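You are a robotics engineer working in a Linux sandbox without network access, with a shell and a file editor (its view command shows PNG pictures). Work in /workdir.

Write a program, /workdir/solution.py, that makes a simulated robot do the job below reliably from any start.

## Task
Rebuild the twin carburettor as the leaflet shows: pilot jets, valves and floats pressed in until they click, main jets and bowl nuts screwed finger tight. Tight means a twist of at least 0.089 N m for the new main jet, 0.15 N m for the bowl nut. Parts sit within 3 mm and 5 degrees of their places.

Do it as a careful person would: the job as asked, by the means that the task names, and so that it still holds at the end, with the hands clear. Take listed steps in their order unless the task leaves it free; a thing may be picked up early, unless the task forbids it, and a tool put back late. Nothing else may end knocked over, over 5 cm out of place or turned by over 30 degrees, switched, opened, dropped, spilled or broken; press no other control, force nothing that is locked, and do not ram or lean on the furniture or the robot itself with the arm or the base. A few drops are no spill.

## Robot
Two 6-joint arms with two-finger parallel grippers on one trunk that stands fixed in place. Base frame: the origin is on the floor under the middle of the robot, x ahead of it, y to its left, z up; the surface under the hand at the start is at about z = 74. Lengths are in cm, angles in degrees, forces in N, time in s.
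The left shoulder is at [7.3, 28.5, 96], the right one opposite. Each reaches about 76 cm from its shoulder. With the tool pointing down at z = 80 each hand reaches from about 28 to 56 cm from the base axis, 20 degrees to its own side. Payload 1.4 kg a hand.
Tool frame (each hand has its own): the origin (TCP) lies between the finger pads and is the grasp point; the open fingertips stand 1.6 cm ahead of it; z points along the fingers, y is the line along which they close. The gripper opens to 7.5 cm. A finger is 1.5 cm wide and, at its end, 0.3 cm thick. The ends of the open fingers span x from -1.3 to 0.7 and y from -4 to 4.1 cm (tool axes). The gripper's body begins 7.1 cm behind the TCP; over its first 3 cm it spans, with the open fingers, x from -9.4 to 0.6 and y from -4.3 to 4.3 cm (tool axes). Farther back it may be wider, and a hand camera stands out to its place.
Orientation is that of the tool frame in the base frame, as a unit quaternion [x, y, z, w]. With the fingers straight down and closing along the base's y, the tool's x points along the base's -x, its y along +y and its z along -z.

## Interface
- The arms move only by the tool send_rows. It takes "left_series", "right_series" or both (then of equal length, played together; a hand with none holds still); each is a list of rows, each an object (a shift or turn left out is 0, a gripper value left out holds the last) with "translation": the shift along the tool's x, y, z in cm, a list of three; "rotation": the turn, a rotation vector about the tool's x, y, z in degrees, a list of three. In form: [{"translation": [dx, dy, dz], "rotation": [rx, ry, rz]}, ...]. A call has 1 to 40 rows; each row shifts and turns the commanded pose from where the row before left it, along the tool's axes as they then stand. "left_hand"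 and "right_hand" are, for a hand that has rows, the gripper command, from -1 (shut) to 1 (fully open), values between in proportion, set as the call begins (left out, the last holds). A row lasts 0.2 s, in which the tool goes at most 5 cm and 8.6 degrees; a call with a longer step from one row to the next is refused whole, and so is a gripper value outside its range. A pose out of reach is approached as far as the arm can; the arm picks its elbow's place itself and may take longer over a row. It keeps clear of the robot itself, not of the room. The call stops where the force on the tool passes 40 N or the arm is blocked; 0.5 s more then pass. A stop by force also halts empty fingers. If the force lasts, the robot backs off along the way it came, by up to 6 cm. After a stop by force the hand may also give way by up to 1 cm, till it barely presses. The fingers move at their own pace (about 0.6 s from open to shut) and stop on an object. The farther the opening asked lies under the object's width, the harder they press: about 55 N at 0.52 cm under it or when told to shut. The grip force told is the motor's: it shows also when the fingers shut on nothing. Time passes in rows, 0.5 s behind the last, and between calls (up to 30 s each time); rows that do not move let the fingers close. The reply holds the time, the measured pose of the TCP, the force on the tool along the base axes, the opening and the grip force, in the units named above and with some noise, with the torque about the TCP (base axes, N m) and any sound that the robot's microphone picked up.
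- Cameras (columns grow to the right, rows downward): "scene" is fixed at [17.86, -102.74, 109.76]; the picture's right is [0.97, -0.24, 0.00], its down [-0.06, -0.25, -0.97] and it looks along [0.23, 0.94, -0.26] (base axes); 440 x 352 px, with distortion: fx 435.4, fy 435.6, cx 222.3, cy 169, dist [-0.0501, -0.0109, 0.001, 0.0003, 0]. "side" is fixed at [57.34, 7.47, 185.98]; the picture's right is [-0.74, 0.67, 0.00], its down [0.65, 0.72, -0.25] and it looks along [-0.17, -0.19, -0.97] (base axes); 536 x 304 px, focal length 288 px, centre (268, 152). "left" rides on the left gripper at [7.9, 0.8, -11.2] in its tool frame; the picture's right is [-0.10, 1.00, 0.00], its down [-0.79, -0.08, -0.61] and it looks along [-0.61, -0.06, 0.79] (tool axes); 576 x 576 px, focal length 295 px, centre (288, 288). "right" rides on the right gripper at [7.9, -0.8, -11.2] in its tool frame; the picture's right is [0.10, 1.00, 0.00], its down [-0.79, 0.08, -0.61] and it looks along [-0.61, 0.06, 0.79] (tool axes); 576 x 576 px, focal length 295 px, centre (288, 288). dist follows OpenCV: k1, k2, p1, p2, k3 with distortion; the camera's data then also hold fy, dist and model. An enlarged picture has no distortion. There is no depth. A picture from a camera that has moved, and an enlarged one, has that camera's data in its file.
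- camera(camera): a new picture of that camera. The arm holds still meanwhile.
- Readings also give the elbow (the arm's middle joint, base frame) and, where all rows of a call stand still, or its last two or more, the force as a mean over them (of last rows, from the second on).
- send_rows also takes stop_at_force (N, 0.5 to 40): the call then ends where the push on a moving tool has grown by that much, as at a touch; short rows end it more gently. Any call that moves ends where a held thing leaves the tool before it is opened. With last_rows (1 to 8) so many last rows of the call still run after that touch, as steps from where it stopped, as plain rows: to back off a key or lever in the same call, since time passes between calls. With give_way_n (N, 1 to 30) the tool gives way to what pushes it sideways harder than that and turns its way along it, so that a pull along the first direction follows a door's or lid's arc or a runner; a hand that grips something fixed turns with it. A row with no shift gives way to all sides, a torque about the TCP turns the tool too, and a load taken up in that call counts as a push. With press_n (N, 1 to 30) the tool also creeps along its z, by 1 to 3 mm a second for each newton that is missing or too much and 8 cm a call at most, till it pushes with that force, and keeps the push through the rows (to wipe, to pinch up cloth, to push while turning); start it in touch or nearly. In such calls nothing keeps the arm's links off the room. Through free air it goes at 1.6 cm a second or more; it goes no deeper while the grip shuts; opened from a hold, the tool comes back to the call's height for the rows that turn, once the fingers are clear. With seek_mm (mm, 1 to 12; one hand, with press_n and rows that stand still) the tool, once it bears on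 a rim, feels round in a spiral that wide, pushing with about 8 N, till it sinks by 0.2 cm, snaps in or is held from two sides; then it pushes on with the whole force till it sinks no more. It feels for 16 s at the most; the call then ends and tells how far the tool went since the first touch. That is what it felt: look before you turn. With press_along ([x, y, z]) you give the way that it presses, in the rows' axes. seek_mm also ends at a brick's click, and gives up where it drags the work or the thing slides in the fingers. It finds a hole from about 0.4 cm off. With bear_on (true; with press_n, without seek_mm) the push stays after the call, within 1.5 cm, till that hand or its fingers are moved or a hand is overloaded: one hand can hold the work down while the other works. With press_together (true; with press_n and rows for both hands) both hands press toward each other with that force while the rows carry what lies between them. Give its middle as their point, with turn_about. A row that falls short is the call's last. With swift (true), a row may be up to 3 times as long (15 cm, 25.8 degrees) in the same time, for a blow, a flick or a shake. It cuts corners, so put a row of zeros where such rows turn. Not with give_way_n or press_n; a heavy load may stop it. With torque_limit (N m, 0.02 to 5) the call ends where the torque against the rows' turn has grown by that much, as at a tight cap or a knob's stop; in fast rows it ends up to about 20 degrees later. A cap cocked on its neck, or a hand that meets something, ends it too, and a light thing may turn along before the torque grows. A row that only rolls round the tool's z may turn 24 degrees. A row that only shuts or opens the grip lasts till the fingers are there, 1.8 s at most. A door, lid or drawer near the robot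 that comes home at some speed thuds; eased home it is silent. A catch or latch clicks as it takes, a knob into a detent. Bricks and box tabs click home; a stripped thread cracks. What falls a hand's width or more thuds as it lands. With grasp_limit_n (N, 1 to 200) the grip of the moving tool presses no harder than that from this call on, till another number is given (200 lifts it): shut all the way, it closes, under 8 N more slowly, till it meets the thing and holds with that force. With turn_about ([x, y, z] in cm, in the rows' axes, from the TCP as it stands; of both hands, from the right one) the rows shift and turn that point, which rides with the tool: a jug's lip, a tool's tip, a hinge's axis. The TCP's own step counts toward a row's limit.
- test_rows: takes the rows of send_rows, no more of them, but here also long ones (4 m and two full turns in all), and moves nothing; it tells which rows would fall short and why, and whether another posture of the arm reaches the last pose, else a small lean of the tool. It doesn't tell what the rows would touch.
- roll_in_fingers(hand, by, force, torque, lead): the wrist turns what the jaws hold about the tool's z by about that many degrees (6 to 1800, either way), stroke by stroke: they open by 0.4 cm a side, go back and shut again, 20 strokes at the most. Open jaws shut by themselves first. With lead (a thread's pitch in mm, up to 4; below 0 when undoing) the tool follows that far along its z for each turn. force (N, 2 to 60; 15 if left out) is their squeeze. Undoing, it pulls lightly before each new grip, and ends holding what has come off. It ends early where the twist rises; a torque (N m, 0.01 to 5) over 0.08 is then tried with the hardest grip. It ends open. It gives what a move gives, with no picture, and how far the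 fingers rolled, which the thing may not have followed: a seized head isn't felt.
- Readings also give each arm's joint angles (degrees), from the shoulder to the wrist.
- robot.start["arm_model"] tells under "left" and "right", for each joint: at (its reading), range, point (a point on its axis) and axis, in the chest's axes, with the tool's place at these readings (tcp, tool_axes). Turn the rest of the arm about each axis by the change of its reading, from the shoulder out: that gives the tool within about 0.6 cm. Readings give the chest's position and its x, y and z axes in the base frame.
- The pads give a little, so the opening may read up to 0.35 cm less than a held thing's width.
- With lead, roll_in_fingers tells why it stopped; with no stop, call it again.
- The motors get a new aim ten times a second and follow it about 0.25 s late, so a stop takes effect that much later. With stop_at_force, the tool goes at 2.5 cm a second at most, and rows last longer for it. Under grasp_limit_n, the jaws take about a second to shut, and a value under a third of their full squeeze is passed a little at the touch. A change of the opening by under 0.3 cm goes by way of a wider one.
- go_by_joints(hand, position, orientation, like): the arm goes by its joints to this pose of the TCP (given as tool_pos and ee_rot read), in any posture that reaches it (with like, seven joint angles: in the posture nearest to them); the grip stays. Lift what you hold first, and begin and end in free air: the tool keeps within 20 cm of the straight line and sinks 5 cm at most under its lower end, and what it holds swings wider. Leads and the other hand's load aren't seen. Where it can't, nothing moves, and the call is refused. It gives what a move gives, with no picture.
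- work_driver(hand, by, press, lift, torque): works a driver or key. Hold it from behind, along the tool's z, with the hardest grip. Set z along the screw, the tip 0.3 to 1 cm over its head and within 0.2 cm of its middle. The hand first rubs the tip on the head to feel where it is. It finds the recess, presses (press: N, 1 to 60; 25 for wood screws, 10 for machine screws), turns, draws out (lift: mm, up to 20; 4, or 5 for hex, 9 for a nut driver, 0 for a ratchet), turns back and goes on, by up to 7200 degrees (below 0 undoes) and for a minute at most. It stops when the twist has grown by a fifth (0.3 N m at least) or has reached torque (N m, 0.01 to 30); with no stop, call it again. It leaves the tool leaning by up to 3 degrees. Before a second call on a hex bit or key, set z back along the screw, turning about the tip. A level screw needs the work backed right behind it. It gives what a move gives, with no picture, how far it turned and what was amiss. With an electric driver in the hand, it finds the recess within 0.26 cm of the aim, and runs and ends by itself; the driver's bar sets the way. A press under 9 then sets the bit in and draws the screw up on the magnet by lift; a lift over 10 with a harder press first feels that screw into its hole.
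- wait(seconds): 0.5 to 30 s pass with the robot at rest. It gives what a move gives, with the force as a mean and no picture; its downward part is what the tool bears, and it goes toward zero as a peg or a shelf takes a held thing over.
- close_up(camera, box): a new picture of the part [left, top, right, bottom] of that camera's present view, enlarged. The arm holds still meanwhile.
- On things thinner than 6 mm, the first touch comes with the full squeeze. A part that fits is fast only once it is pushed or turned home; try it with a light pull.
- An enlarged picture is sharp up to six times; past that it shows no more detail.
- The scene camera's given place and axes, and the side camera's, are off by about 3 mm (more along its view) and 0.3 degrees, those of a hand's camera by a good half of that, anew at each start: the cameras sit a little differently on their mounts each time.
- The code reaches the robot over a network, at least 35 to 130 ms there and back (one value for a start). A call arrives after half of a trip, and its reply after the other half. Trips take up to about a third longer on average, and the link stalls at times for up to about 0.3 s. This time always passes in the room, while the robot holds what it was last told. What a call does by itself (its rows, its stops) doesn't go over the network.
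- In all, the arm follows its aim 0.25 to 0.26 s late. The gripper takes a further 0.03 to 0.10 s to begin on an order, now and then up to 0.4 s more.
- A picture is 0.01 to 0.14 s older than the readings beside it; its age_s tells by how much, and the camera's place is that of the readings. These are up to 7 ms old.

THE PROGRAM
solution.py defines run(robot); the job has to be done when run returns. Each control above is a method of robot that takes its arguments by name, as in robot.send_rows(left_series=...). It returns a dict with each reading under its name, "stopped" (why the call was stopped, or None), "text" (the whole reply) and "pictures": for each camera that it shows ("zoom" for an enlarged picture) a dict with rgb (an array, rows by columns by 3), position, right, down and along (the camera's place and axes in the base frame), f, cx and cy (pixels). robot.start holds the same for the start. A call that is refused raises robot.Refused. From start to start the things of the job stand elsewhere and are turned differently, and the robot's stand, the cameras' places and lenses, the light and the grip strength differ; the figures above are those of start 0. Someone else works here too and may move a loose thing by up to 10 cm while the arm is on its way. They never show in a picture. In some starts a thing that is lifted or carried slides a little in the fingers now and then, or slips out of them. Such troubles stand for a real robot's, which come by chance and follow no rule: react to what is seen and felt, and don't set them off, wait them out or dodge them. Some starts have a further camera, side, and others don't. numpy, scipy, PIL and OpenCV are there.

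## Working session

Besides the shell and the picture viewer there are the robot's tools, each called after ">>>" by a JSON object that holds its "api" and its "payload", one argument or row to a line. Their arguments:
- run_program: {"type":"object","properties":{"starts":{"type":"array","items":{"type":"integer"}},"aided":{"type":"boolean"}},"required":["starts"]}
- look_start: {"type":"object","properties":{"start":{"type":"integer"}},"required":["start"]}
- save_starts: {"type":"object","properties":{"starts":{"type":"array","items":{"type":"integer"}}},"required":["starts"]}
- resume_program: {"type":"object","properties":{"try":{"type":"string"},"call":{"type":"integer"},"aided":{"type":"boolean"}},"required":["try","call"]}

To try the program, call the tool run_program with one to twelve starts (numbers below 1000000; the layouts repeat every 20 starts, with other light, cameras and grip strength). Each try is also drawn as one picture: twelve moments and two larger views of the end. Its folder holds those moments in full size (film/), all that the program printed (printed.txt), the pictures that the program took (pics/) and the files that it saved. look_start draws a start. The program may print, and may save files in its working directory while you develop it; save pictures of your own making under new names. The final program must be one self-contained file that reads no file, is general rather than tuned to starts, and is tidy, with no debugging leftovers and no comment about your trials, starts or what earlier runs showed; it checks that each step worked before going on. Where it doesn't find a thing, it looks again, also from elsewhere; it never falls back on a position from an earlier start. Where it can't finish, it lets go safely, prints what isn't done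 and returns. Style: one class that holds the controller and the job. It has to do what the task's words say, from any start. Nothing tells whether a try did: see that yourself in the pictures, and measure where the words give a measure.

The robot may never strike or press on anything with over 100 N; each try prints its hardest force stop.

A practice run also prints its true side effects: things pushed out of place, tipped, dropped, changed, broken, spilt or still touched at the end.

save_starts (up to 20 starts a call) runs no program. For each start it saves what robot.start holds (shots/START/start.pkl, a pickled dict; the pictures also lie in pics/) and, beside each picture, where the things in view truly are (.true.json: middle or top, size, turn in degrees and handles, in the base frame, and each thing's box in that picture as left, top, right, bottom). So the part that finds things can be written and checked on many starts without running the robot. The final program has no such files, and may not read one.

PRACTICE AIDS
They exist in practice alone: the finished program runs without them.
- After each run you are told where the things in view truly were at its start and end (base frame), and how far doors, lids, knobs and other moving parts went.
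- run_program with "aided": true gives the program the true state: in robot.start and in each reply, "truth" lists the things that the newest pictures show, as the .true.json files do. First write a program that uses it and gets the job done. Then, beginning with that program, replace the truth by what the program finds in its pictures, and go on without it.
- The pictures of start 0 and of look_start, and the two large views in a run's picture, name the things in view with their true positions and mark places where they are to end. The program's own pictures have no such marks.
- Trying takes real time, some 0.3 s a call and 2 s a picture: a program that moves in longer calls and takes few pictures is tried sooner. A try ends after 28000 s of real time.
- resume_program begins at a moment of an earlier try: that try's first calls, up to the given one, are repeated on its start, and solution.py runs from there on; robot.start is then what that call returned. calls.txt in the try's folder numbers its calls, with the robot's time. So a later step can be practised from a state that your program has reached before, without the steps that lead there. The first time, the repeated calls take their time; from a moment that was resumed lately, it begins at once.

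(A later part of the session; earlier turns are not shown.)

>>> {"api": "run_program", "payload": {
  "starts": [7,13,1,18,5,0],
  "aided": true
}}

```text
start 7: the program ran to its end; ended at 310 s after 194 calls; force stops 0; side effects: none; picture: runs/018_start7/film.png
truly, at the start (base frame, cm): twin carburettor middle [41.0, -6.0, 80.2], turned -90.0 degrees; emulsion tube middle [32.2, 10.4, 76.4], turned -70.0 degrees; bowl gasket middle [42.8, 14.0, 75.9], turned -90.0 degrees; carburettor bowl middle [33.0, 30.5, 76.3], turned 82.0 degrees; emulsion tube middle [35.5, -25.1, 76.4], turned -136.0 degrees; bowl gasket middle [42.8, -36.0, 75.9], turned -90.0 degrees; carburettor bowl middle [46.5, -24.7, 76.5], turned 149.0 degrees; new main jet middle [27.2, 21.2, 77.5], turned -90.0 degrees; new pilot jet middle [46.2, 7.3, 75.1], turned -138.0 degrees; float valve middle [22.9, 20.3, 74.9], turned 72.0 degrees; carburettor float middle [27.4, 5.1, 75.2], turned -168.0 degrees; bowl nut middle [34.4, 19.1, 76.7], turned -107.0 degrees; new main jet middle [27.2, -28.8, 77.5], turned -90.0 degrees; new pilot jet middle [42.0, -42.1, 75.1], turned 106.0 degrees; float valve middle [22.4, -29.2, 74.9], turned 61.0 degrees; carburettor float middle [38.5, -49.5, 75.2], turned 135.0 degrees
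truly, at the end (base frame, cm): twin carburettor middle [40.8, -6.1, 80.2], turned -91.0 degrees; emulsion tube middle [32.2, 10.4, 76.4], turned -70.0 degrees; bowl gasket middle [42.8, 14.0, 75.9], turned -90.0 degrees; carburettor bowl middle [33.0, 30.5, 76.3], turned 82.0 degrees; emulsion tube middle [35.5, -25.1, 76.4], turned -136.0 degrees; bowl gasket middle [42.8, -36.0, 75.9], turned -90.0 degrees; carburettor bowl middle [46.5, -24.7, 76.5], turned 149.0 degrees; new main jet middle [27.2, 21.2, 77.5], turned -90.0 degrees; new pilot jet middle [46.2, 7.3, 75.1], turned -138.0 degrees; float valve middle [42.6, -0.6, 84.8], turned 59.0 degrees; carburettor float middle [40.9, -11.6, 85.2], turned -91.0 degrees; bowl nut middle [34.4, 19.1, 76.7], turned -107.0 degrees; new main jet middle [27.2, -28.8, 77.5], turned -90.0 degrees; new pilot jet middle [42.0, -42.1, 75.1], turned 106.0 degrees; float valve middle [42.4, -11.6, 84.8], turned 79.0 degrees; carburettor float middle [41.1, -0.6, 85.2], turned -91.0 degrees

start 13: the program ran to its end; ended at 489 s after 435 calls; force stops 0; side effects: none; picture: runs/018_start13/film.png
truly, at the start (base frame, cm): twin carburettor middle [42.2, -0.8, 80.2], turned -88.0 degrees; emulsion tube middle [29.6, 22.8, 76.4], turned 140.0 degrees; bowl gasket middle [42.8, 19.0, 75.9], turned -90.0 degrees; carburettor bowl middle [43.6, 35.1, 76.4], turned -167.0 degrees; emulsion tube middle [27.9, -40.3, 75.6], turned -113.0 degrees; bowl gasket middle [41.1, -30.3, 75.9], turned -85.0 degrees; carburettor bowl middle [40.2, -20.3, 76.5], turned -85.0 degrees; new main jet middle [27.2, 26.2, 77.5], turned -90.0 degrees; new pilot jet middle [24.7, 12.4, 75.1], turned -112.0 degrees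; float valve middle [36.5, 34.9, 74.9], turned -167.0 degrees; carburettor float middle [26.7, 40.4, 75.2], turned -96.0 degrees; bowl nut middle [27.6, 6.4, 75.9], turned -72.0 degrees; new main jet middle [25.0, -24.5, 77.5], turned -85.0 degrees; new pilot jet middle [35.5, -39.1, 75.1], turned 143.0 degrees; float valve middle [30.7, -29.6, 75.7], turned -83.0 degrees; carburettor float middle [25.7, -0.1, 75.2], turned 107.0 degrees
truly, at the end (base frame, cm): twin carburettor middle [42.2, -0.8, 80.2], turned -88.0 degrees; emulsion tube middle [42.0, 4.7, 85.7], turned -171.0 degrees; bowl gasket middle [42.8, 19.0, 75.9], turned -90.0 degrees; carburettor bowl middle [43.6, 35.1, 76.4], turned -167.0 degrees; emulsion tube middle [27.9, -40.3, 75.6], turned -113.0 degrees; bowl gasket middle [41.1, -30.3, 75.9], turned -85.0 degrees; carburettor bowl middle [40.2, -20.3, 76.5], turned -85.0 degrees; new main jet middle [42.0, 4.7, 87.4], turned -113.0 degrees; new pilot jet middle [24.7, 12.4, 75.1], turned -112.0 degrees; float valve middle [36.5, 34.9, 74.9], turned -167.0 degrees; carburettor float middle [26.7, 40.4, 75.2], turned -96.0 degrees; bowl nut middle [27.6, 6.4, 75.9], turned -72.0 degrees; new main jet middle [25.0, -24.5, 77.5], turned -85.0 degrees; new pilot jet middle [35.5, -39.1, 75.1], turned 143.0 degrees; float valve middle [30.7, -29.6, 75.7], turned -83.0 degrees; carburettor float middle [25.7, -0.1, 75.2], turned 107.0 degrees

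start 1: the program ran to its end; ended at 288 s after 251 calls; force stops 0; side effects: cb nut0 is still touched; picture: runs/018_start1/film.png
truly, at the start (base frame, cm): twin carburettor middle [47.2, -1.5, 80.2], turned -98.0 degrees; emulsion tube middle [26.4, 2.2, 75.6], turned 69.0 degrees; bowl gasket middle [47.8, 19.0, 75.9], turned -90.0 degrees; carburettor bowl middle [51.7, 35.6, 76.3], turned -177.0 degrees; emulsion tube middle [26.9, 12.8, 75.6], turned -176.0 degrees; bowl gasket middle [47.8, -31.0, 75.9], turned -90.0 degrees; carburettor bowl middle [47.8, -21.0, 76.5], turned -90.0 degrees; new main jet middle [32.2, 26.2, 77.5], turned -90.0 degrees; new pilot jet middle [27.7, 34.6, 75.1], turned -110.0 degrees; float valve middle [31.4, 5.9, 74.9], turned 146.0 degrees; carburettor float middle [40.3, 29.9, 76.0], turned 29.0 degrees; bowl nut middle [29.3, -3.9, 75.9], turned 84.0 degrees; new main jet middle [32.2, -23.8, 77.5], turned -90.0 degrees; new pilot jet middle [37.0, -13.9, 75.1], turned 106.0 degrees; float valve middle [26.7, -32.1, 74.9], turned -56.0 degrees; carburettor float middle [31.7, -43.4, 75.2], turned -136.0 degrees
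truly, at the end (base frame, cm): twin carburettor middle [47.3, -1.5, 80.2], turned -99.0 degrees; emulsion tube middle [26.4, 2.2, 75.6], turned 69.0 degrees; bowl gasket middle [48.1, 3.9, 84.9], turned -99.0 degrees; carburettor bowl middle [51.7, 35.6, 76.3], turned -177.0 degrees; emulsion tube middle [26.9, 12.8, 75.6], turned -176.0 degrees; bowl gasket middle [47.8, -31.0, 75.9], turned -90.0 degrees; carburettor bowl middle [47.8, -21.0, 76.5], turned -90.0 degrees; new main jet middle [32.2, 26.2, 77.5], turned -90.0 degrees; new pilot jet middle [27.7, 34.6, 75.1], turned -110.0 degrees; float valve middle [31.4, 5.9, 74.9], turned 146.0 degrees; carburettor float middle [40.3, 29.9, 76.0], turned 29.0 degrees; bowl nut middle [48.1, 3.9, 88.1], turned -112.0 degrees; new main jet middle [32.2, -23.8, 77.5], turned -90.0 degrees; new pilot jet middle [37.0, -13.9, 75.1], turned 106.0 degrees; float valve middle [26.7, -32.1, 74.9], turned -56.0 degrees; carburettor float middle [31.7, -43.4, 75.2], turned -136.0 degrees

start 18: the program ran to its end; ended at 552 s after 453 calls; force stops 0; side effects: none; picture: runs/018_start18/film.png
truly, at the start (base frame, cm): twin carburettor middle [42.6, -10.9, 80.2], turned -87.0 degrees; emulsion tube middle [26.7, -7.9, 75.6], turned -46.0 degrees; bowl gasket middle [43.3, 8.5, 75.9], turned -91.0 degrees; carburettor bowl middle [46.8, 20.2, 76.5], turned -58.0 degrees; emulsion tube middle [32.8, -0.8, 75.6], turned 93.0 degrees; bowl gasket middle [42.8, -41.0, 75.9], turned -90.0 degrees; carburettor bowl middle [42.8, -31.0, 76.5], turned -90.0 degrees; new main jet middle [27.8, 15.9, 77.5], turned -91.0 degrees; new pilot jet middle [32.0, 12.6, 75.9], turned 166.0 degrees;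 float valve middle [35.0, 15.3, 75.7], turned 62.0 degrees; carburettor float middle [33.5, 32.5, 75.2], turned -99.0 degrees; bowl nut middle [22.1, 21.6, 75.9], turned -139.0 degrees; new main jet middle [27.2, -33.8, 77.5], turned -90.0 degrees; new pilot jet middle [27.4, -24.5, 75.1], turned -34.0 degrees; float valve middle [23.6, -44.9, 74.9], turned -5.0 degrees; carburettor float middle [24.7, -17.0, 75.2], turned 130.0 degrees
truly, at the end (base frame, cm): twin carburettor middle [42.6, -10.9, 80.2], turned -88.0 degrees; emulsion tube middle [26.7, -7.9, 75.6], turned -46.0 degrees; bowl gasket middle [42.8, -16.3, 84.9], turned -88.0 degrees; carburettor bowl middle [46.8, 20.2, 76.5], turned -58.0 degrees; emulsion tube middle [32.8, -0.8, 75.6], turned 93.0 degrees; bowl gasket middle [42.4, -5.4, 84.9], turned -88.0 degrees; carburettor bowl middle [42.9, -16.3, 86.7], turned -88.0 degrees; new main jet middle [27.8, 15.9, 77.5], turned -91.0 degrees; new pilot jet middle [32.0, 12.6, 75.9], turned 166.0 degrees; float valve middle [44.1, -5.3, 84.9], turned -3.0 degrees; carburettor float middle [42.6, -5.4, 85.2], turned -88.0 degrees; bowl nut middle [42.8, -16.4, 87.9], turned 58.0 degrees; new pilot jet middle [27.4, -24.5, 75.1], turned -34.0 degrees; carburettor float middle [24.7, -17.0, 75.2], turned 130.0 degrees; bowl nut middle [36.2, -51.3, 75.9], turned 145.0 degrees; fallen leaf middle [25.5, 44.2, 74.2], turned -125.0 degrees

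start 5: the program ran to its end; ended at 236 s after 177 calls; force stops 0; side effects: cb valve0 is still touched; cb bank is still touched; picture: runs/018_start5/film.png
truly, at the start (base frame, cm): twin carburettor middle [47.5, -9.8, 80.2], turned -83.0 degrees; emulsion tube middle [31.7, 26.6, 75.6], turned -132.0 degrees; bowl gasket middle [47.8, 9.0, 75.9], turned -90.0 degrees; carburettor bowl middle [51.8, 24.1, 76.4], turned -179.0 degrees; emulsion tube middle [37.4, -13.7, 75.6], turned 171.0 degrees; bowl gasket middle [48.8, -40.6, 75.9], turned -94.0 degrees; carburettor bowl middle [50.5, -27.7, 76.5], turned 100.0 degrees; new main jet middle [32.2, 16.2, 77.5], turned -90.0 degrees; new pilot jet middle [38.8, 27.9, 75.1], turned 147.0 degrees; float valve middle [36.6, -3.3, 74.9], turned -7.0 degrees; carburettor float middle [38.1, 19.0, 76.0], turned -90.0 degrees; bowl nut middle [31.3, -12.9, 75.9], turned 104.0 degrees; new main jet middle [33.6, -32.4, 77.5], turned -94.0 degrees; new pilot jet middle [26.4, -33.3, 75.1], turned 152.0 degrees; float valve middle [38.3, -50.9, 74.9], turned -17.0 degrees; carburettor float middle [39.6, -30.0, 76.0], turned -94.0 degrees
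truly, at the end (base frame, cm): twin carburettor middle [47.4, -9.8, 80.2], turned -83.0 degrees; emulsion tube middle [31.7, 26.6, 75.6], turned -132.0 degrees; bowl gasket middle [47.8, 9.0, 75.9], turned -90.0 degrees; carburettor bowl middle [51.8, 24.1, 76.4], turned -179.0 degrees; emulsion tube middle [37.4, -13.7, 75.6], turned 171.0 degrees; bowl gasket middle [48.1, -15.2, 84.9], turned -83.0 degrees; carburettor bowl middle [48.0, -15.2, 86.7], turned 97.0 degrees; new main jet middle [32.2, 16.2, 77.5], turned -90.0 degrees; new pilot jet middle [38.8, 27.9, 75.1], turned 147.0 degrees; float valve middle [48.4, -4.1, 84.9], turned 179.0 degrees; carburettor float middle [38.1, 19.0, 76.0], turned -90.0 degrees; bowl nut middle [31.3, -12.9, 75.9], turned 104.0 degrees; new main jet middle [33.6, -32.4, 77.5], turned -94.0 degrees; new pilot jet middle [26.4, -33.3, 75.1], turned 152.0 degrees; carburettor float middle [48.3, -15.2, 85.2], turned -83.0 degrees; bowl nut middle [29.6, -19.6, 75.9], turned 51.0 degrees

start 0: the program ran to its end; ended at 440 s after 395 calls; force stops 0; side effects: none; picture: runs/018_start0/film.png
truly, at the start (base frame, cm): twin carburettor middle [48.5, -12.5, 80.2], turned -84.0 degrees; emulsion tube middle [34.5, -1.5, 75.6], turned 40.0 degrees; bowl gasket middle [52.8, 9.0, 75.9], turned -90.0 degrees; carburettor bowl middle [52.8, 19.0, 76.5], turned -90.0 degrees; emulsion tube middle [42.3, -45.9, 76.4], turned -88.0 degrees; bowl gasket middle [51.5, -41.1, 75.9], turned -89.0 degrees; carburettor bowl middle [51.3, -31.1, 76.5], turned -89.0 degrees; new main jet middle [37.2, 16.2, 77.5], turned -90.0 degrees; new pilot jet middle [44.2, 25.9, 75.1], turned 86.0 degrees; float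 valve middle [33.0, 2.1, 74.9], turned -16.0 degrees; carburettor float middle [53.0, 32.1, 75.2], turned 165.0 degrees; bowl nut middle [31.1, 23.2, 75.9], turned -47.0 degrees; new main jet middle [35.7, -34.2, 77.5], turned -89.0 degrees; new pilot jet middle [32.8, -49.2, 75.1], turned 151.0 degrees; float valve middle [31.0, -31.7, 74.9], turned -65.0 degrees; carburettor float middle [33.9, -10.6, 75.2], turned -166.0 degrees
truly, at the end (base frame, cm): twin carburettor middle [48.5, -12.5, 80.2], turned -84.0 degrees; emulsion tube middle [49.0, -17.9, 85.7], turned 124.0 degrees; bowl gasket middle [52.8, 9.0, 75.9], turned -90.0 degrees; carburettor bowl middle [52.8, 19.0, 76.5], turned -90.0 degrees; emulsion tube middle [42.3, -45.9, 76.4], turned -88.0 degrees; bowl gasket middle [51.5, -41.1, 75.9], turned -89.0 degrees; carburettor bowl middle [51.2, -31.1, 76.5], turned -89.0 degrees; new main jet middle [37.2, 16.2, 77.5], turned -90.0 degrees; new pilot jet middle [44.2, 25.9, 75.1], turned 86.0 degrees; float valve middle [35.4, -4.6, 74.5], turned 29.0 degrees; carburettor float middle [53.0, 32.1, 75.2], turned 165.0 degrees; bowl nut middle [31.1, 23.2, 75.9], turned -47.0 degrees; new main jet middle [49.0, -18.0, 87.5], turned -57.0 degrees; new pilot jet middle [32.8, -49.2, 75.1], turned 151.0 degrees; float valve middle [31.0, -31.7, 74.9], turned -65.0 degrees; carburettor float middle [33.9, -10.6, 75.2], turned -166.0 degrees
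```

```bash
cd /workdir; grep -v " locate \| carb " runs/018_start7/log.txt | cut -c1-190
```

```text
52 t98 SAVED survey
52 t98 ===== float valve 0 [np.float64(4.4), np.float64(5.5)]
52 t98 left room 0.94 0.19 q [-35.   5.  65.  13.  -8.  53.] [-42.  49. -31.  66.  -9.  58.] cpu 0.87
63 t114 shut 0.84 42.1 [-0.03 -0.01 -0.07  0.05  0.32 -0.25]
66 t121 held [-0.01 -0.05  0.07] [-0.33  0.08 -0.  ] share 0.75 len 11.1
72 t125 hover [0.05 0.  ] h 1.04 tilt 0.1 F [-0.6  0.6 -0.1] T [-0.01, 0.0, 0.0] op 0.84
73 t126 down [0.02 0.07] h 0.83 tilt 0.3 F [ 1.4 -1.   1.7] T [0.01, 0.04, 0.01] op 0.84
74 t129 bear [0.07 0.04] h 0.61 tilt 0.6 F [ 1.1 -0.8  4.9] T [0.01, -0.02, 0.03] op 0.84
74 t129 SAVED alve0
75 t131 press 4 [-0.    0.05] h 0.49 tilt 0.6 F [-0.6  0.4  6.3] T [0.0, 0.0, -0.01] op 0.84
76 t133 press 7 [0.03 0.02] h 0.31 tilt 0.6 F [ 0.4 -0.3  9.6] T [0.0, 0.04, -0.05] op 0.84
   # 77 send_rows None ['heard: snap']
77 t135 press 10 [ 0.07 -0.  ] h -0.18 tilt 0.3 F [ 0.3 -0.4 10.6] T [0.01, 0.0, -0.01] op 0.84
80 t137 held [0.   0.03 0.02] [ 0.66 -0.72 -0.  ] share 0.81 len 5.9
80 t137 seen [-0.    0.03] h 0.01 tilt 0.4 F [-0.2  0.4  1.2] T [0.0, -0.01, -0.01] op 0.84
84 t141 SEATED [  0.02  -0.    -0.1    0.35  -0.09 149.75]
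84 t141 truth [([42.7, -0.5, 84.8], [84.0, 85.7], 61.0, 0), ([22.4, -29.2, 74.9], [74.0, 75.7], 61.0, 0)]
84 t141 ===== float valve 1 [np.float64(5.3)]
84 t141 right room 0.3 0.17 q [ 20.   3.  70.  17.   0. -61.] [ 33.  36.  -8.  61.  -0. -66.] cpu 0.4
95 t161 shut 0.86 26.2 [-0.01 -0.    0.04  0.12 -0.03 -0.29]
98 t167 held [ 0.02 -0.1  -0.  ] [0.21 0.14 0.  ] share 0.63 len 11.9
105 t172 hover [-0.05  0.01] h 0.80 tilt 0.3 F [-2.1 -1.4 -1.3] T [0.0, -0.03, 0.04] op 0.86
106 t173 down [0.05 0.03] h 0.90 tilt 0.1 F [ 0.8  0.7 -0.1] T [0.0, -0.01, 0.0] op 0.86
107 t176 bear [0.03 0.02] h 0.55 tilt 0.1 F [-1.2 -0.5  2.1] T [0.01, 0.03, 0.02] op 0.86
107 t176 SAVED alve1
108 t178 press 4 [-0.01  0.01] h 0.34 tilt 0.1 F [0.6 1.  7.3] T [0.03, 0.0, 0.02] op 0.86
109 t180 press 7 [0.03 0.05] h 0.24 tilt 0.2 F [-1.  -0.9  7.9] T [0.01, 0.02, -0.01] op 0.86
   # 110 send_rows None ['heard: snap']
110 t181 press 10 [-0.    0.07] h -0.23 tilt 0.3 F [-0.3 -0.4  8.3] T [-0.01, 0.03, -0.04] op 0.86
113 t184 held [ 0.01 -0.04  0.04] [-0.33  1.44 -0.  ] share 0.69 len 7.6
113 t184 seen [-0.1   0.03] h -0.04 tilt 1.6 F [ 0.  -0.3  0.5] T [-0.02, 0.0, -0.04] op 0.86
117 t187 SEATED [  0.04   0.01  -0.01  -2.3   -0.57 170.08]
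117 t187 truth [([42.6, -0.6, 84.8], [84.0, 85.7], 59.0, 0), ([42.4, -11.6, 84.8], [84.0, 85.7], 79.0, 2)]
117 t187 ===== float 0 [np.float64(6.8), np.float64(6.8)]
117 t187 right room 1.02 0.26 q [-35.  35.  20.  37. -10. 100.] [ 39.  47. -26.  62.  -7.  40.] cpu 0.05
130 t207 shut 4.62 26.7 [ 0.   -0.05  0.09 -0.18 -0.02  0.11]
133 t215 held [ 0.03 -0.    0.04] [ 0.81  0.09 -0.86] share 0.71 len 73.8
139 t219 hover [ 0.01 -0.03] h 1.02 tilt 0.2 F [-0.5 -0.6 -0.7] T [-0.02, -0.04, 0.0] op 4.62
140 t220 down [0.1  0.04] h 0.54 tilt 0.1 F [0.2 0.4 0.5] T [0.01, 0.0, 0.01] op 4.62
   # 141 send_rows None ['heard: snap']
141 t222 bear [ 0.04 -0.12] h -0.05 tilt 0.4 F [1.4 2.4 1.7] T [-0.28, 0.0, 0.0] op 4.62
141 t222 SAVED loat0
142 t224 press 4 [ 0.02 -0.14] h -0.11 tilt 0.4 F [-1.1 -0.3  3.2] T [-0.03, -0.01, -0.01] op 4.62
143 t226 press 7 [-0.01 -0.11] h -0.16 tilt 0.5 F [1.1 0.8 7.5] T [-0.15, 0.12, 0.07] op 4.62
144 t228 press 10 [-0.02 -0.1 ] h -0.17 tilt 0.4 F [-0.   0.9 10.4] T [-0.21, -0.16, -0.07] op 4.62
145 t230 press 13 [-0.04 -0.11] h -0.22 tilt 0.4 F [ 0.7  0.7 12.8] T [-0.12, -0.04, -0.01] op 4.62
146 t232 press 16 [-0.08 -0.12] h -0.30 tilt 0.3 F [ 0.4  0.5 15.8] T [-0.15, 0.03, 0.1] op 4.62
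147 t234 press 19 [-0.08 -0.12] h -0.37 tilt 0.3 F [ 0.4  0.9 18.9] T [-0.14, 0.07, 0.03] op 4.62
148 t236 press 22 [-0.07 -0.15] h -0.42 tilt 0.4 F [ 0.5  0.7 20.5] T [-0.06, 0.05, 0.05] op 4.62
149 t238 press 25 [-0.14 -0.15] h -0.49 tilt 0.3 F [-0.2 -0.3 23.3] T [0.13, -0.02, 0.09] op 4.62
152 t242 held [-0.02 -0.    0.07] [-0.44 -0.41  0.14] share 0.66 len 73.8
152 t242 seen [-0.01 -0.05] h -0.06 tilt 0.6 F [ 0.1 -0.3  1.6] T [-0.1, 0.0, -0.05] op 4.62
156 t246 SEATED [ 0.   -0.05 -0.01  0.61 -0.02  0.02]
156 t246 truth [([27.4, 5.1, 75.2], [74.0, 76.3], -168.0, 0), ([41.1, -0.6, 85.2], [84.0, 86.4], -91.0, 0)]
156 t246 ===== float 1 [np.float64(10.3)]
156 t246 left room 0.95 0.2 q [-47.  19.  51.  -7. -15.  28.] [-54.  55. -39.  55.  23. -49.] cpu 0.02
167 t266 shut 4.62 27.9 [-0.   -0.02  0.01 -0.17  0.09 -0.05]
170 t273 held [-0.08  0.    0.09] [ 0.24 -0.29  0.32] share 0.66 len 74.0
177 t278 hover [ 0.08 -0.05] h 1.24 tilt 0.5 F [ 1.2 -0.9  0.2] T [0.0, 0.03, 0.01] op 4.62
178 t279 down [ 0.   -0.02] h 0.71 tilt 0.1 F [ 0.4  0.1 -0.9] T [0.01, 0.01, 0.02] op 4.62
   # 179 send_rows None ['heard: snap']
179 t282 bear [-0.17  0.  ] h -0.03 tilt 0.5 F [ 1.4 -1.6  0.1] T [0.0, -0.13, 0.0] op 4.62
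179 t282 SAVED loat1
180 t284 press 4 [-0.14  0.01] h -0.15 tilt 0.3 F [ 0.1 -1.7  3.6] T [0.23, -0.05, 0.05] op 4.62
181 t286 press 7 [-0.21  0.02] h -0.21 tilt 0.6 F [-1.   0.1  6. ] T [0.11, -0.1, 0.0] op 4.62
182 t289 press 10 [-0.27  0.  ] h -0.31 tilt 0.8 F [ 1.1 -2.   9.5] T [0.35, 0.1, 0.01] op 4.62
183 t291 press 13 [-0.32  0.02] h -0.42 tilt 0.9 F [ 0.5 -1.9 12.3] T [0.28, -0.06, 0.05] op 4.62
184 t294 press 16 [-0.38  0.04] h -0.52 tilt 1.1 F [ 0.2 -0.8 15.4] T [0.04, -0.06, 0.0] op 4.62
185 t296 press 19 [-0.45  0.12] h -0.60 tilt 1.4 F [ 0.2 -0.6 17.9] T [0.1, -0.08, -0.11] op 4.62
186 t299 press 22 [-0.51  0.13] h -0.72 tilt 1.7 F [-1.1  1.6 19.6] T [-0.14, -0.17, -0.14] op 4.62
187 t301 press 25 [-0.64  0.27] h -0.99 tilt 2.1 F [-0.2 -0.3 22.4] T [-0.1, -0.05, -0.03] op 4.62
190 t307 held [0.   0.   0.05] [0.87 0.41 0.14] share 0.64 len 71.2
190 t307 seen [-0.15 -0.02] h -0.04 tilt 0.4 F [ 0.7 -1.8  2. ] T [0.29, 0.07, 0.15] op 4.62
194 t310 SEATED [ 0.01 -0.06 -0.02  0.47 -0.01 -0.29]
194 t310 truth [([40.9, -11.6, 85.2], [84.0, 86.4], -91.0, 0), ([41.1, -0.6, 85.2], [84.0, 86.4], -91.0, 0)]
```

```bash
cd /workdir && grep -v " locate \| carb " runs/018_start13/log.txt | sed -n '/main jet/,$p' | grep -v " turn " | cut -c1-150; echo; grep " turn \|heard\|STROKE" runs/018_start13/log.txt | tail -52 | cut -c1-130 | awk 'NR<28 || NR%3==0'
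```

```text
84 t134 ===== main jet 0 [np.float64(5.8), np.float64(7.5)]
84 t134 left room 0.2 0.17 q [-23.   6.  57.  27.  -0.  66.] [-41.  35. -11.  66.  -0. 106.] cpu 0.14
95 t147 shut 0.8 36.4 [-0.02  0.   -0.04 -0.2  -0.25  0.19]
98 t152 held [0.07 0.06 0.08] [-0.38 -0.14 -0.63] share 0.63 len 6.6
105 t157 hover [0.04 0.02] h 0.77 tilt 0.1 F [-0.2  0.3 -0.5] T [0.01, -0.02, -0.03] op 0.80
106 t158 down [0.03 0.05] h 0.60 tilt 0.2 F [-0.4 -1.2 -1.1] T [0.01, 0.02, 0.01] op 0.80
107 t160 bear [ 0.08 -0.01] h 0.43 tilt 0.3 F [-0.2  0.4  1. ] T [-0.04, -0.01, 0.03] op 0.80
109 t162 held [0.01 0.   0.01] [0.06 0.26 0.12] share 0.63 len 6.7
115 t166 hover [-0.07 -0.02] h 0.91 tilt 0.1 F [-0.1  0.  -0.1] T [-0.01, 0.0, -0.01] op 0.80
116 t168 down [-0.13 -0.02] h 0.52 tilt 0.1 F [-1.1  1.2 -1.4] T [0.04, -0.03, 0.02] op 0.80
117 t170 bear [-0.03  0.02] h 0.19 tilt 0.3 F [ 1.2 -1.3  3.7] T [0.02, 0.07, 0.02] op 0.80
117 t170 SAVED jet0
118 t171 low [-0.07  0.01] h 0.22 tilt 0.4 F [-0.4  0.   0.5] T [0.03, 0.01, -0.01] op 0.80
119 t173 low [-0.  0.] h 0.14 tilt 0.1 F [-0.5  0.9  3. ] T [0.01, -0.01, 0.01] op 0.80
120 t174 STROKE 0 10 total 0 [-0.  0.] h 0.15 tilt 0.1 F [-0.   0.4  3.3] T [0.01, -0.01, 0.02] op 0.80
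126 t177 truth [([42.0, 4.7, 87.7], [86.9, 88.4], -158.0, 0), ([25.0, -24.5, 77.5], [76.8, 78.3], -85.0, 0)]
126 t177 SEAT [ -0.02   0.06   0.27   0.5    0.55 -69.89]
132 t189 shut 0.8 34.9 [ 0.14 -0.   -0.14  0.   -0.32 -0.15]
132 t189 STROKE 1 180 total 10 [-0.09  0.02] h 0.01 tilt 0.2 F [ 0.1 -0.3  0.2] T [-0.03, 0.01, 0.0] op 0.80
172 t222 truth [([42.0, 4.7, 87.6], [86.9, 88.4], 23.0, 0), ([25.0, -24.5, 77.5], [76.8, 78.3], -85.0, 0)]
172 t222 SEAT [ -0.02  -0.01   0.12   1.23   0.11 110.14]
178 t233 shut 0.8 35.1 [-0.21  0.    0.02  0.15  0.25 -0.42]
178 t233 STROKE 2 180 total 190 [0.02 0.01] h 0.30 tilt 0.2 F [-0.1  0.4  0.1] T [0.0, -0.01, -0.03] op 0.80
218 t266 truth [([42.0, 4.7, 87.6], [86.8, 88.3], -157.0, 0), ([25.0, -24.5, 77.5], [76.8, 78.3], -85.0, 0)]
218 t266 SEAT [ -0.02   0.05   0.18   0.19   0.6  -69.49]
224 t277 shut 0.8 35.2 [ 0.07 -0.    0.01 -0.06 -0.15 -0.1 ]
224 t277 STROKE 3 180 total 370 [-0.03  0.  ] h 0.22 tilt 0.2 F [-0.3  0.1  0.3] T [-0.02, -0.03, 0.0] op 0.80
264 t310 truth [([42.0, 4.7, 87.5], [86.8, 88.3], 24.0, 0), ([25.0, -24.5, 77.5], [76.8, 78.3], -85.0, 0)]
264 t310 SEAT [ -0.02   0.04   0.13   0.65  -0.36 111.37]
268 t320 shut 0.8 20.0 [0.02 0.   0.01 0.02 0.05 0.24]
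268 t320 STROKE 4 180 total 550 [0.02 0.  ] h 0.18 tilt 0.2 F [-0.2 -0.3  0.1] T [-0.02, -0.03, -0.01] op 0.80
308 t352 truth [([42.0, 4.7, 87.5], [86.7, 88.2], -156.0, 0), ([25.0, -24.5, 77.5], [76.8, 78.3], -85.0, 0)]
308 t352 SEAT [ -0.02   0.04   0.1    0.49   0.45 -67.83]
311 t361 shut 0.8 34.5 [-0.05  0.   -0.03 -0.12 -0.01  0.6 ]
311 t361 STROKE 5 180 total 730 [0.1  0.02] h 0.21 tilt 0.4 F [-0.1 -0.1  0.1] T [0.01, -0.01, 0.01] op 0.80
351 t394 truth [([42.0, 4.7, 87.5], [86.7, 88.2], 25.0, 0), ([25.0, -24.5, 77.5], [76.8, 78.3], -85.0, 0)]
351 t394 SEAT [ -0.02   0.06   0.08   0.54  -0.54 112.8 ]
357 t406 shut 0.8 35.1 [-0.01  0.   -0.03  0.16  0.16 -0.23]
357 t406 STROKE 6 180 total 910 [-0.09  0.03] h -0.14 tilt 0.6 F [-1.5  0.6  0.1] T [0.0, -0.02, 0.0] op 0.80
384 t427 truth [([42.0, 4.7, 87.4], [86.7, 88.2], -84.0, 0), ([25.0, -24.5, 77.5], [76.8, 78.3], -85.0, 0)]
384 t427 SEAT [-0.03  0.    0.03  0.24  0.15  3.72]
390 t436 shut 0.8 52.9 [ 0.03 -0.06  0.02  0.01  0.17 -0.09]
390 t436 STROKE 7 180 total 1025 [ 0.1  -0.01] h -0.04 tilt 0.3 F [ 0.8 -0.5  0.1] T [0.04, -0.07, -0.01] op 0.80
390 t436 SAVED tight0
431 t485 held [-0.25 -0.02  0.06] [-0.69 -0.43  7.02] share 0.67 len 7.3
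431 t485 seen [-0.2  -0.09] h 0.03 tilt 0.8 F [-0.8  0.8  1. ] T [0.02, -0.14, 0.13] op 0.76
435 t488 SEATED [ -0.01  -0.05   0.07  -0.61   0.11 -24.52]
435 t488 truth [([42.0, 4.7, 87.4], [86.7, 88.2], -113.0, 0), ([25.0, -24.5, 77.5], [76.8, 78.3], -85.0, 0)]

369 t416 turn 60 lag 0.62 [0.03 0.13] h -0.15 tilt 0.3 F [ 3.1 -3.3  4.3] T [0.16, 0.08, 0.04] op 0.80
370 t416 turn 65 lag 0.64 [0.   0.06] h -0.15 tilt 0.1 F [ 2.2 -3.2  2.9] T [0.16, 0.05, 0.03] op 0.80
371 t417 turn 70 lag 0.57 [-0.05  0.06] h -0.20 tilt 0.0 F [-2.6  0.5  1.8] T [0.05, -0.04, 0.03] op 0.80
372 t418 turn 75 lag 0.43 [-0.03  0.06] h -0.16 tilt 0.2 F [ 1.4 -2.   2.7] T [0.05, -0.03, 0.07] op 0.80
373 t419 turn 80 lag 0.66 [ 0.02 -0.03] h -0.17 tilt 0.1 F [ 1.7 -1.6  1.7] T [-0.08, 0.01, -0.02] op 0.80
374 t420 turn 85 lag 0.99 [0.01 0.02] h -0.17 tilt 0.2 F [ 0.6 -1.8  3.9] T [0.11, 0.03, 0.03] op 0.80
375 t421 turn 90 lag 1.02 [-0.02  0.08] h -0.13 tilt 0.1 F [ 2.7 -3.4  2.7] T [0.1, 0.08, 0.04] op 0.80
376 t422 turn 95 lag 1.24 [-0.01 -0.01] h -0.20 tilt 0.4 F [-3.6  0.7  3.2] T [0.0, -0.1, 0.12] op 0.80
377 t422 turn 100 lag 1.28 [ 0.01 -0.02] h -0.19 tilt 0.2 F [ 0.  -1.9  4.7] T [0.04, -0.1, 0.13] op 0.80
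378 t423 turn 105 lag 1.58 [-0.   -0.01] h -0.17 tilt 0.2 F [ 0.7 -2.2  2.7] T [0.0, 0.06, 0.15] op 0.80
379 t424 turn 110 lag 1.76 [ 0.03 -0.04] h -0.17 tilt 0.2 F [-1.2 -1.   3.4] T [-0.02, -0.03, 0.08] op 0.80
380 t425 turn 115 lag 1.89 [ 0.09 -0.06] h -0.17 tilt 0.4 F [ 0.9 -2.8  3.6] T [-0.01, 0.06, 0.15] op 0.80
390 t436 STROKE 7 180 total 1025 [ 0.1  -0.01] h -0.04 tilt 0.3 F [ 0.8 -0.5  0.1] T [0.04, -0.07, -0.01] op 0.80
391 t437 turn 1 lag 0.80 [ 0.12 -0.01] h -0.06 tilt 0.5 F [ 0.2 -0.2  1.8] T [0.05, 0.01, 0.04] op 0.80
392 t438 turn 2 lag 1.08 [ 0.07 -0.05] h -0.04 tilt 0.4 F [ 1.3 -0.4  2.5] T [0.0, 0.1, 0.09] op 0.80
393 t439 turn 3 lag 1.72 [ 0.06 -0.03] h -0.05 tilt 0.5 F [-0.9  1.1  0.3] T [0.01, 0.04, 0.11] op 0.80
394 t441 turn 4 lag 1.49 [ 0.06 -0.05] h -0.04 tilt 0.3 F [ 1.3 -0.7  1.5] T [0.05, 0.07, 0.14] op 0.80
395 t442 turn 5 lag 1.75 [ 0.07 -0.05] h -0.04 tilt 0.3 F [ 0.1 -0.8  1.5] T [0.01, 0.09, 0.12] op 0.80
396 t443 turn 6 lag 1.93 [ 0.06 -0.03] h -0.05 tilt 0.3 F [ 0.2 -0.4  0.9] T [0.03, 0.05, 0.12] op 0.80
397 t444 turn 7 lag 1.95 [ 0.06 -0.03] h -0.06 tilt 0.3 F [-0.8  0.4  0.4] T [0.06, 0.05, 0.15] op 0.80
398 t446 turn 8 lag 2.01 [ 0.06 -0.03] h -0.06 tilt 0.1 F [-1.2 -0.2  0.8] T [0.09, 0.08, 0.15] op 0.80
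399 t447 turn 9 lag 2.03 [ 0.06 -0.03] h -0.06 tilt 0.2 F [-1.4  0.2  0.9] T [-0.01, 0.05, 0.16] op 0.80
400 t448 turn 10 lag 2.08 [ 0.06 -0.03] h -0.06 tilt 0.3 F [-1.2  0.5  0.7] T [0.08, 0.06, 0.16] op 0.80
401 t449 turn 11 lag 2.10 [ 0.05 -0.05] h -0.09 tilt 0.3 F [-0.6  0.2  0.3] T [0.01, 0.09, 0.12] op 0.80
402 t451 turn 12 lag 1.90 [ 0.05 -0.06] h -0.09 tilt 0.3 F [-1.   0.3  0.7] T [-0.05, 0.03, 0.18] op 0.80
403 t452 turn 13 lag 2.21 [ 0.05 -0.05] h -0.09 tilt 0.4 F [-1.4  0.5  1.3] T [-0.05, 0.15, 0.15] op 0.80
404 t453 turn 14 lag 2.26 [ 0.06 -0.06] h -0.09 tilt 0.5 F [-0.9  0.8  1.2] T [0.04, -0.09, 0.21] op 0.80
407 t457 turn 17 lag 2.08 [ 0.07 -0.05] h -0.07 tilt 0.1 F [ 0.9 -1.1  1.8] T [-0.06, 0.08, 0.2] op 0.80
410 t461 turn 20 lag 2.37 [ 0.06 -0.03] h -0.08 tilt 0.1 F [-0.7  0.5  1.1] T [-0.04, 0.0, 0.21] op 0.80
413 t464 turn 23 lag 2.34 [ 0.06 -0.03] h -0.08 tilt 0.2 F [-1.1  0.4  1. ] T [0.08, 0.01, 0.23] op 0.80
416 t468 turn 26 lag 2.30 [ 0.06 -0.04] h -0.08 tilt 0.1 F [-0.9  0.3  0.7] T [0.03, 0.02, 0.19] op 0.80
419 t472 turn 29 lag 2.65 [ 0.09 -0.09] h -0.07 tilt 0.1 F [ 0.7 -1.2  2. ] T [0.05, 0.05, 0.22] op 0.80
422 t475 turn 32 lag 2.65 [ 0.11 -0.1 ] h -0.07 tilt 0.0 F [ 0.8 -1.3  2.2] T [0.17, 0.08, 0.26] op 0.80
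425 t479 turn 35 lag 2.66 [ 0.11 -0.1 ] h -0.06 tilt 0.1 F [ 0.6 -1.7  1.9] T [0.14, 0.09, 0.26] op 0.80
428 t483 turn 38 lag 2.32 [ 0.1  -0.07] h -0.07 tilt 0.3 F [-1.2  0.1  0.5] T [0.11, 0.01, 0.18] op 0.76
```

```bash
cd /workdir && grep -v " locate \| carb " runs/018_start18/log.txt | sed -n '/bowl nut/,$p' | grep -v " turn \|shut" | cut -c1-130; echo; grep " turn \|heard\|STROKE" runs/018_start18/log.txt | tail -48 | cut -c1-130 | awk 'NR<20 || NR%3==0'
```

```text
217 t311 ===== bowl nut 1 [np.float64(17.1)]
217 t311 right room 0.03 0.18 q [ 68.  45.  12. -11.  25. -23.] [ 36.   9.  32.  20. -43.  51.] cpu 0.07
233 t338 held [ 0.09 -0.03  0.06] [ 0.19 -0.2   0.63] share 0.61 len 34.1
238 t341 hover [ 0.   -0.01] h 2.99 tilt 0.1 F [ 0.2 -0.5  0. ] T [0.01, 0.0, 0.0] op 1.61
239 t342 down [ 0.11 -0.01] h 2.79 tilt 0.3 F [-0.5 -0.1  0.5] T [0.0, 0.02, 0.03] op 1.61
240 t344 bear [-0.32 -0.15] h 1.63 tilt 1.1 F [ 0.4 -0.7 -0.4] T [0.02, -0.06, 0.02] op 1.61
240 t344 SAVED nut1
241 t346 low [ 0.   -0.17] h 0.57 tilt 0.2 F [-2.6  0.9  4.8] T [0.09, 0.16, 0.02] op 1.61
242 t349 low [-0.02 -0.17] h 0.47 tilt 0.3 F [-4.7 -0.   7.9] T [0.02, -0.02, -0.03] op 1.61
243 t350 STROKE 0 40 total 0 [-0.05 -0.14] h 0.46 tilt 0.2 F [-4.1  0.5  8. ] T [0.03, -0.01, -0.03] op 1.63
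255 t359 truth [([42.8, -16.4, 88.1], [86.2, 90.1], 56.0, 0)]
255 t359 SEAT [ -0.06  -0.03   0.48  -0.13   0.07 142.84]
260 t368 STROKE 1 120 total 40 [ 0.17 -0.05] h 0.62 tilt 0.4 F [-0.1 -0.2  0. ] T [0.01, -0.01, 0.01] op 1.63
288 t391 truth [([42.8, -16.4, 88.1], [86.1, 90.0], -64.0, 0)]
288 t391 SEAT [ 0.47 -0.12  0.63 -0.94 -1.15 23.29]
294 t401 STROKE 2 120 total 160 [ 0.02 -0.08] h 0.64 tilt 0.3 F [ 0.1 -0.2 -0. ] T [0.01, 0.0, -0.01] op 1.65
322 t424 truth [([42.8, -16.4, 88.0], [86.1, 90.0], 176.0, 0)]
322 t424 SEAT [  0.49   0.05   0.53   1.24  -1.27 -96.59]
326 t432 STROKE 3 120 total 280 [0.03 0.1 ] h 0.48 tilt 0.1 F [-0.5  0.2  0. ] T [0.0, -0.01, -0.01] op 1.63
354 t455 truth [([42.8, -16.4, 88.0], [86.0, 89.9], 58.0, 0)]
354 t455 SEAT [  0.14  -0.08   0.45  -0.31   0.41 143.62]
360 t465 STROKE 4 120 total 400 [0.03 0.  ] h 0.45 tilt 0.1 F [ 0.1 -0.1  0.5] T [-0.01, 0.03, -0.04] op 1.65
388 t488 truth [([42.8, -16.4, 87.9], [86.0, 89.9], -63.0, 0)]
388 t488 SEAT [ 0.46  0.05  0.4  -1.01 -0.54 23.94]
393 t497 STROKE 5 120 total 520 [-0.06  0.07] h 0.39 tilt 0.3 F [-0.4 -0.   0. ] T [0.0, -0.03, 0.05] op 1.65
421 t520 truth [([42.8, -16.4, 87.9], [85.9, 89.8], 177.0, 0)]
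421 t520 SEAT [ -0.05  -0.04   0.25   0.06  -0.25 -94.8 ]
426 t529 STROKE 6 120 total 640 [ 0.01 -0.07] h 0.31 tilt 0.6 F [-0.1 -0.4 -0.2] T [0.01, -0.04, 0.02] op 1.63
Traceback (most recent call last):
  File "solution.py", line 1277, in run
    try: s.put(k,c)
         ~~~~~^^^^^
  File "solution.py", line 1246, in put
    if kind.twist: s.screwtest(arm,part,ch)
                   ~~~~~~~~~~~^^^^^^^^^^^^^
  File "solution.py", line 1262, in screwtest
    s.send(arm,[arm.tool]);hold=inverse(part.grip);s.let_go(arm,1.2,0);s.locate_carb(arm,ch,kind.outlook);s.locate(arm,part,.3);s.
                                                                       ~~~~~~~~~~~~~^^^^^^^^^^^^^^^^^^^^^
  File "solution.py", line 1033, in locate_carb
    raise Setback("the carburettor is not where it was")
<run_path>.Setback: the carburettor is not where it was


395 t499 turn 10 lag -0.09 [-0.05  0.07] h 0.35 tilt 0.2 F [-0.4 -1.2  4.6] T [-0.01, 0.02, 0.06] op 1.65
396 t500 turn 15 lag -0.07 [-0.07  0.07] h 0.35 tilt 0.1 F [ 0.1 -0.8  1.9] T [0.08, -0.03, 0.03] op 1.65
397 t500 turn 20 lag -0.03 [-0.08  0.06] h 0.36 tilt 0.3 F [ 0.8 -1.4  2.8] T [-0.07, 0.01, 0.06] op 1.65
398 t501 turn 25 lag -0.03 [-0.12 -0.09] h 0.34 tilt 0.4 F [-1.7 -1.5  3.9] T [-0.08, 0.04, 0.05] op 1.65
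399 t502 turn 30 lag 0.22 [-0.06  0.05] h 0.35 tilt 0.3 F [-2.5 -2.1  6. ] T [0.01, 0.0, 0.03] op 1.65
400 t503 turn 35 lag 0.28 [-0.07  0.02] h 0.33 tilt 0.2 F [-1.5 -0.2  4.1] T [-0.1, 0.05, 0.06] op 1.65
401 t504 turn 40 lag 0.34 [-0.08  0.01] h 0.33 tilt 0.3 F [-0.8 -0.6  3. ] T [-0.01, 0.09, 0.05] op 1.65
402 t505 turn 45 lag -0.03 [-0.09  0.02] h 0.32 tilt 0.5 F [-3.2 -1.2  5. ] T [-0.06, 0.08, 0.02] op 1.65
403 t506 turn 50 lag 0.12 [-0.06 -0.01] h 0.28 tilt 0.3 F [-2.7  0.3  4. ] T [0.03, 0.05, -0.02] op 1.65
404 t507 turn 55 lag 0.09 [-0.09 -0.01] h 0.27 tilt 0.3 F [-1.  -0.7  2.5] T [0.05, 0.02, 0.06] op 1.65
405 t507 turn 60 lag 0.00 [-0.07 -0.01] h 0.28 tilt 0.4 F [-1.8 -1.3  2.1] T [-0.02, 0.03, 0.03] op 1.65
406 t508 turn 65 lag 0.32 [-0.11  0.  ] h 0.27 tilt 0.4 F [-0.9 -1.5  1. ] T [0.05, -0.03, 0.01] op 1.65
407 t509 turn 70 lag 0.26 [-0.07 -0.03] h 0.26 tilt 0.5 F [-2.4 -0.6  2.7] T [0.03, 0.02, 0.05] op 1.65
408 t510 turn 75 lag 0.38 [-0.08 -0.08] h 0.26 tilt 0.4 F [0.2 0.4 0.8] T [-0.01, -0.05, 0.03] op 1.65
409 t511 turn 80 lag -0.04 [-0.08 -0.05] h 0.27 tilt 0.4 F [-1.   0.5  1.3] T [0.02, 0.04, 0.05] op 1.65
410 t512 turn 85 lag 0.06 [-0.02 -0.13] h 0.28 tilt 0.3 F [-0.1 -0.3  1.7] T [-0.05, 0.02, 0.01] op 1.65
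411 t513 turn 90 lag 0.32 [-0.1 -0.1] h 0.25 tilt 0.3 F [-1.4 -0.8  1.8] T [-0.02, -0.01, 0.05] op 1.65
412 t513 turn 95 lag 0.14 [-0.06 -0.1 ] h 0.24 tilt 0.3 F [-0.3 -1.   2.4] T [-0.09, 0.06, 0.0] op 1.65
413 t514 turn 100 lag 0.30 [-0.06 -0.14] h 0.23 tilt 0.2 F [ 0.  -0.5  1.3] T [-0.09, 0.06, 0.06] op 1.65
415 t516 turn 110 lag -0.24 [ 0.03 -0.13] h 0.24 tilt 0.3 F [0.3 1.7 1.9] T [-0.02, 0.06, 0.0] op 1.65
426 t529 STROKE 6 120 total 640 [ 0.01 -0.07] h 0.31 tilt 0.6 F [-0.1 -0.4 -0.2] T [0.01, -0.04, 0.02] op 1.63
429 t531 turn 15 lag 0.55 [ 0.02 -0.17] h 0.27 tilt 0.1 F [-2.2 -0.4  1.9] T [-0.04, -0.05, -0.01] op 1.63
432 t534 turn 30 lag 0.25 [ 0.07 -0.18] h 0.27 tilt 0.2 F [ 2.4 -0.3  1.7] T [0.09, 0.11, 0.02] op 1.63
435 t536 turn 45 lag -0.09 [ 0.14 -0.17] h 0.25 tilt 0.3 F [ 1.9 -0.7  0.6] T [0.02, 0.08, 0.01] op 1.63
438 t540 turn 60 lag -0.27 [ 0.17 -0.22] h 0.22 tilt 0.2 F [ 0.8 -0.9 -0.6] T [0.06, -0.01, 0.06] op 1.63
441 t542 turn 75 lag -0.13 [ 0.23 -0.25] h 0.19 tilt 0.5 F [ 1.6 -2.5  0. ] T [-0.02, -0.15, 0.05] op 1.63
444 t545 turn 90 lag -0.28 [ 0.3  -0.27] h 0.17 tilt 0.5 F [ 0.2 -2.  -0.4] T [-0.07, -0.06, 0.01] op 1.63
447 t548 turn 105 lag -0.19 [ 0.37 -0.31] h 0.15 tilt 0.3 F [-0.4 -3.   2.5] T [0.07, 0.04, 0.02] op 1.63
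450 t550 turn 120 lag 0.18 [ 0.33 -0.33] h 0.15 tilt 0.4 F [ 0.2 -2.8 -0.6] T [-0.02, 0.0, 0.0] op 1.63
```

```bash
cd /workdir && grep -v " locate \| carb " runs/018_start0/log.txt | sed -n '/float valve/,/main jet/p' | cut -c1-150; echo; grep -v " locate \| carb " runs/018_start18/log.txt | sed -n '/float valve/,/= float 0/p' | cut -c1-150;echo;  grep -v " locate \| carb " runs/018_start5/log.txt | sed -n '/float valve/,$p' | cut -c1-150
```

```text
105 t160 ===== float valve 1 [np.float64(6.6), np.float64(6.6)]
105 t160 right room 1.0 0.02 q [49. 45.  1. 40. -9. 64.] [ 16.  50. -32.  63.   3. -19.] cpu 0.9
Traceback (most recent call last):
  File "solution.py", line 1277, in run
    try: s.put(k,c)
         ~~~~~^^^^^
  File "solution.py", line 1241, in put
    arm,part=s.fetch(kind,ch);s.enter(arm,ch);s.save(kind.name[-4:].strip()+str(ch))
             ~~~~~~~^^^^^^^^^
  File "solution.py", line 1232, in fetch
    arm=s.use(carry.hand);s.pick(part,carry)
                          ~~~~~~^^^^^^^^^^^^
  File "solution.py", line 1084, in pick
    raise Setback(f"the {part.kind.name} is not where it was")
<run_path>.Setback: the float valve is not where it was

107 t167 ===== main jet 1 [np.float64(9.9), np.float64(6.4)]

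52 t99 ===== float valve 0 [np.float64(4.6), np.float64(5.3)]
52 t99 right room 1.06 0.17 q [  64.   68.  -45.   67.    0. -108.] [ 39.  48. -27.  69.   0. -64.] cpu 0.79
64 t119 shut 0.88 26.9 [ 0.   -0.01  0.1  -0.11 -0.03 -0.04]
67 t126 held [-0.03  0.23 -0.15] [ 2.41 -3.12  0.  ] share 0.62 len 10.7
73 t130 hover [0.05 0.02] h 1.00 tilt 0.2 F [ 0.4 -0.3 -0.3] T [0.01, 0.0, -0.01] op 0.88
74 t131 down [ 0.03 -0.04] h 0.87 tilt 0.2 F [0.2 0.  0.7] T [0.03, 0.02, -0.01] op 0.88
75 t133 bear [ 0.04 -0.02] h 0.59 tilt 0.6 F [1.  1.1 3.8] T [0.0, 0.04, -0.02] op 0.88
75 t133 SAVED alve0
76 t135 press 4 [ 0.04 -0.02] h 0.37 tilt 0.6 F [-0.4  0.6  6.4] T [0.01, 0.01, 0.03] op 0.88
77 t137 press 7 [ 0.03 -0.03] h 0.27 tilt 0.4 F [-1.3 -0.2  8.5] T [0.02, 0.03, 0.02] op 0.88
   # 78 send_rows None ['heard: snap']
78 t140 press 10 [ 0.11 -0.02] h -0.24 tilt 0.3 F [-0.5 -0.2  9.8] T [-0.01, 0.03, 0.01] op 0.88
81 t142 held [-0.   -0.01  0.01] [-0.37  0.52  0.  ] share 0.64 len 7.0
81 t142 seen [-0.04 -0.03] h -0.05 tilt 0.3 F [-0.3 -0.5  1. ] T [0.02, -0.01, -0.04] op 0.88
85 t145 SEATED [-0.02 -0.05 -0.11  0.48 -0.11 79.9 ]
85 t145 truth [([44.0, -5.3, 84.8], [84.0, 85.7], -3.0, 3), ([23.6, -44.9, 74.9], [74.0, 75.7], -5.0, 0)]
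85 t145 ===== float 0 [np.float64(8.2), inf]

144 t188 ===== float valve 0 [np.float64(6.3), np.float64(6.3)]
144 t188 right room 1.01 0.15 q [ 47.  59. -22.  61.  -6. -35.] [ 23.  48. -24.  62.   9. 117.] cpu 0.73
157 t204 shut 0.86 32.0 [ 0.    0.17  0.17  0.2  -0.21  0.07]
161 t216 held [ 0.02  0.09 -0.06] [0.37 1.82 0.  ] share 0.72 len 10.4
165 t219 hover [-0.03 -0.02] h 1.14 tilt 0.2 F [2.6 1.1 0.7] T [-0.03, 0.03, -0.01] op 0.86
166 t220 down [-0.01  0.05] h 0.73 tilt 0.1 F [0.7 0.4 1.2] T [-0.01, -0.05, -0.01] op 0.86
167 t222 bear [0.02 0.05] h 0.60 tilt 0.2 F [0.7 0.  3.8] T [-0.06, -0.03, -0.01] op 0.86
167 t222 SAVED alve0
168 t225 press 4 [0.06 0.06] h 0.38 tilt 0.3 F [ 0.2 -0.6  6.2] T [-0.01, 0.04, 0.02] op 0.86
169 t227 press 7 [0.15 0.03] h 0.25 tilt 0.3 F [-0.3 -0.3  8.7] T [0.02, -0.03, -0.06] op 0.86
   # 170 send_rows None ['heard: snap']
170 t229 press 10 [0.19 0.01] h -0.24 tilt 0.3 F [ 0.5  0.1 10.9] T [0.03, -0.05, 0.02] op 0.86
173 t232 held [-0.01 -0.01 -0.01] [ 0.25 -0.68  0.  ] share 0.77 len 7.4
173 t232 seen [0.04 0.08] h -0.07 tilt 1.3 F [0.1 0.9 1.3] T [-0.03, -0.07, -0.03] op 0.86
177 t236 SEATED [ -0.01  -0.06  -0.07  -0.79  -0.09 -99.42]
177 t236 truth [([48.4, -4.1, 84.9], [84.0, 85.7], 179.0, 2), ([38.3, -50.9, 74.9], [74.0, 75.7], -17.0, 0)]
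```

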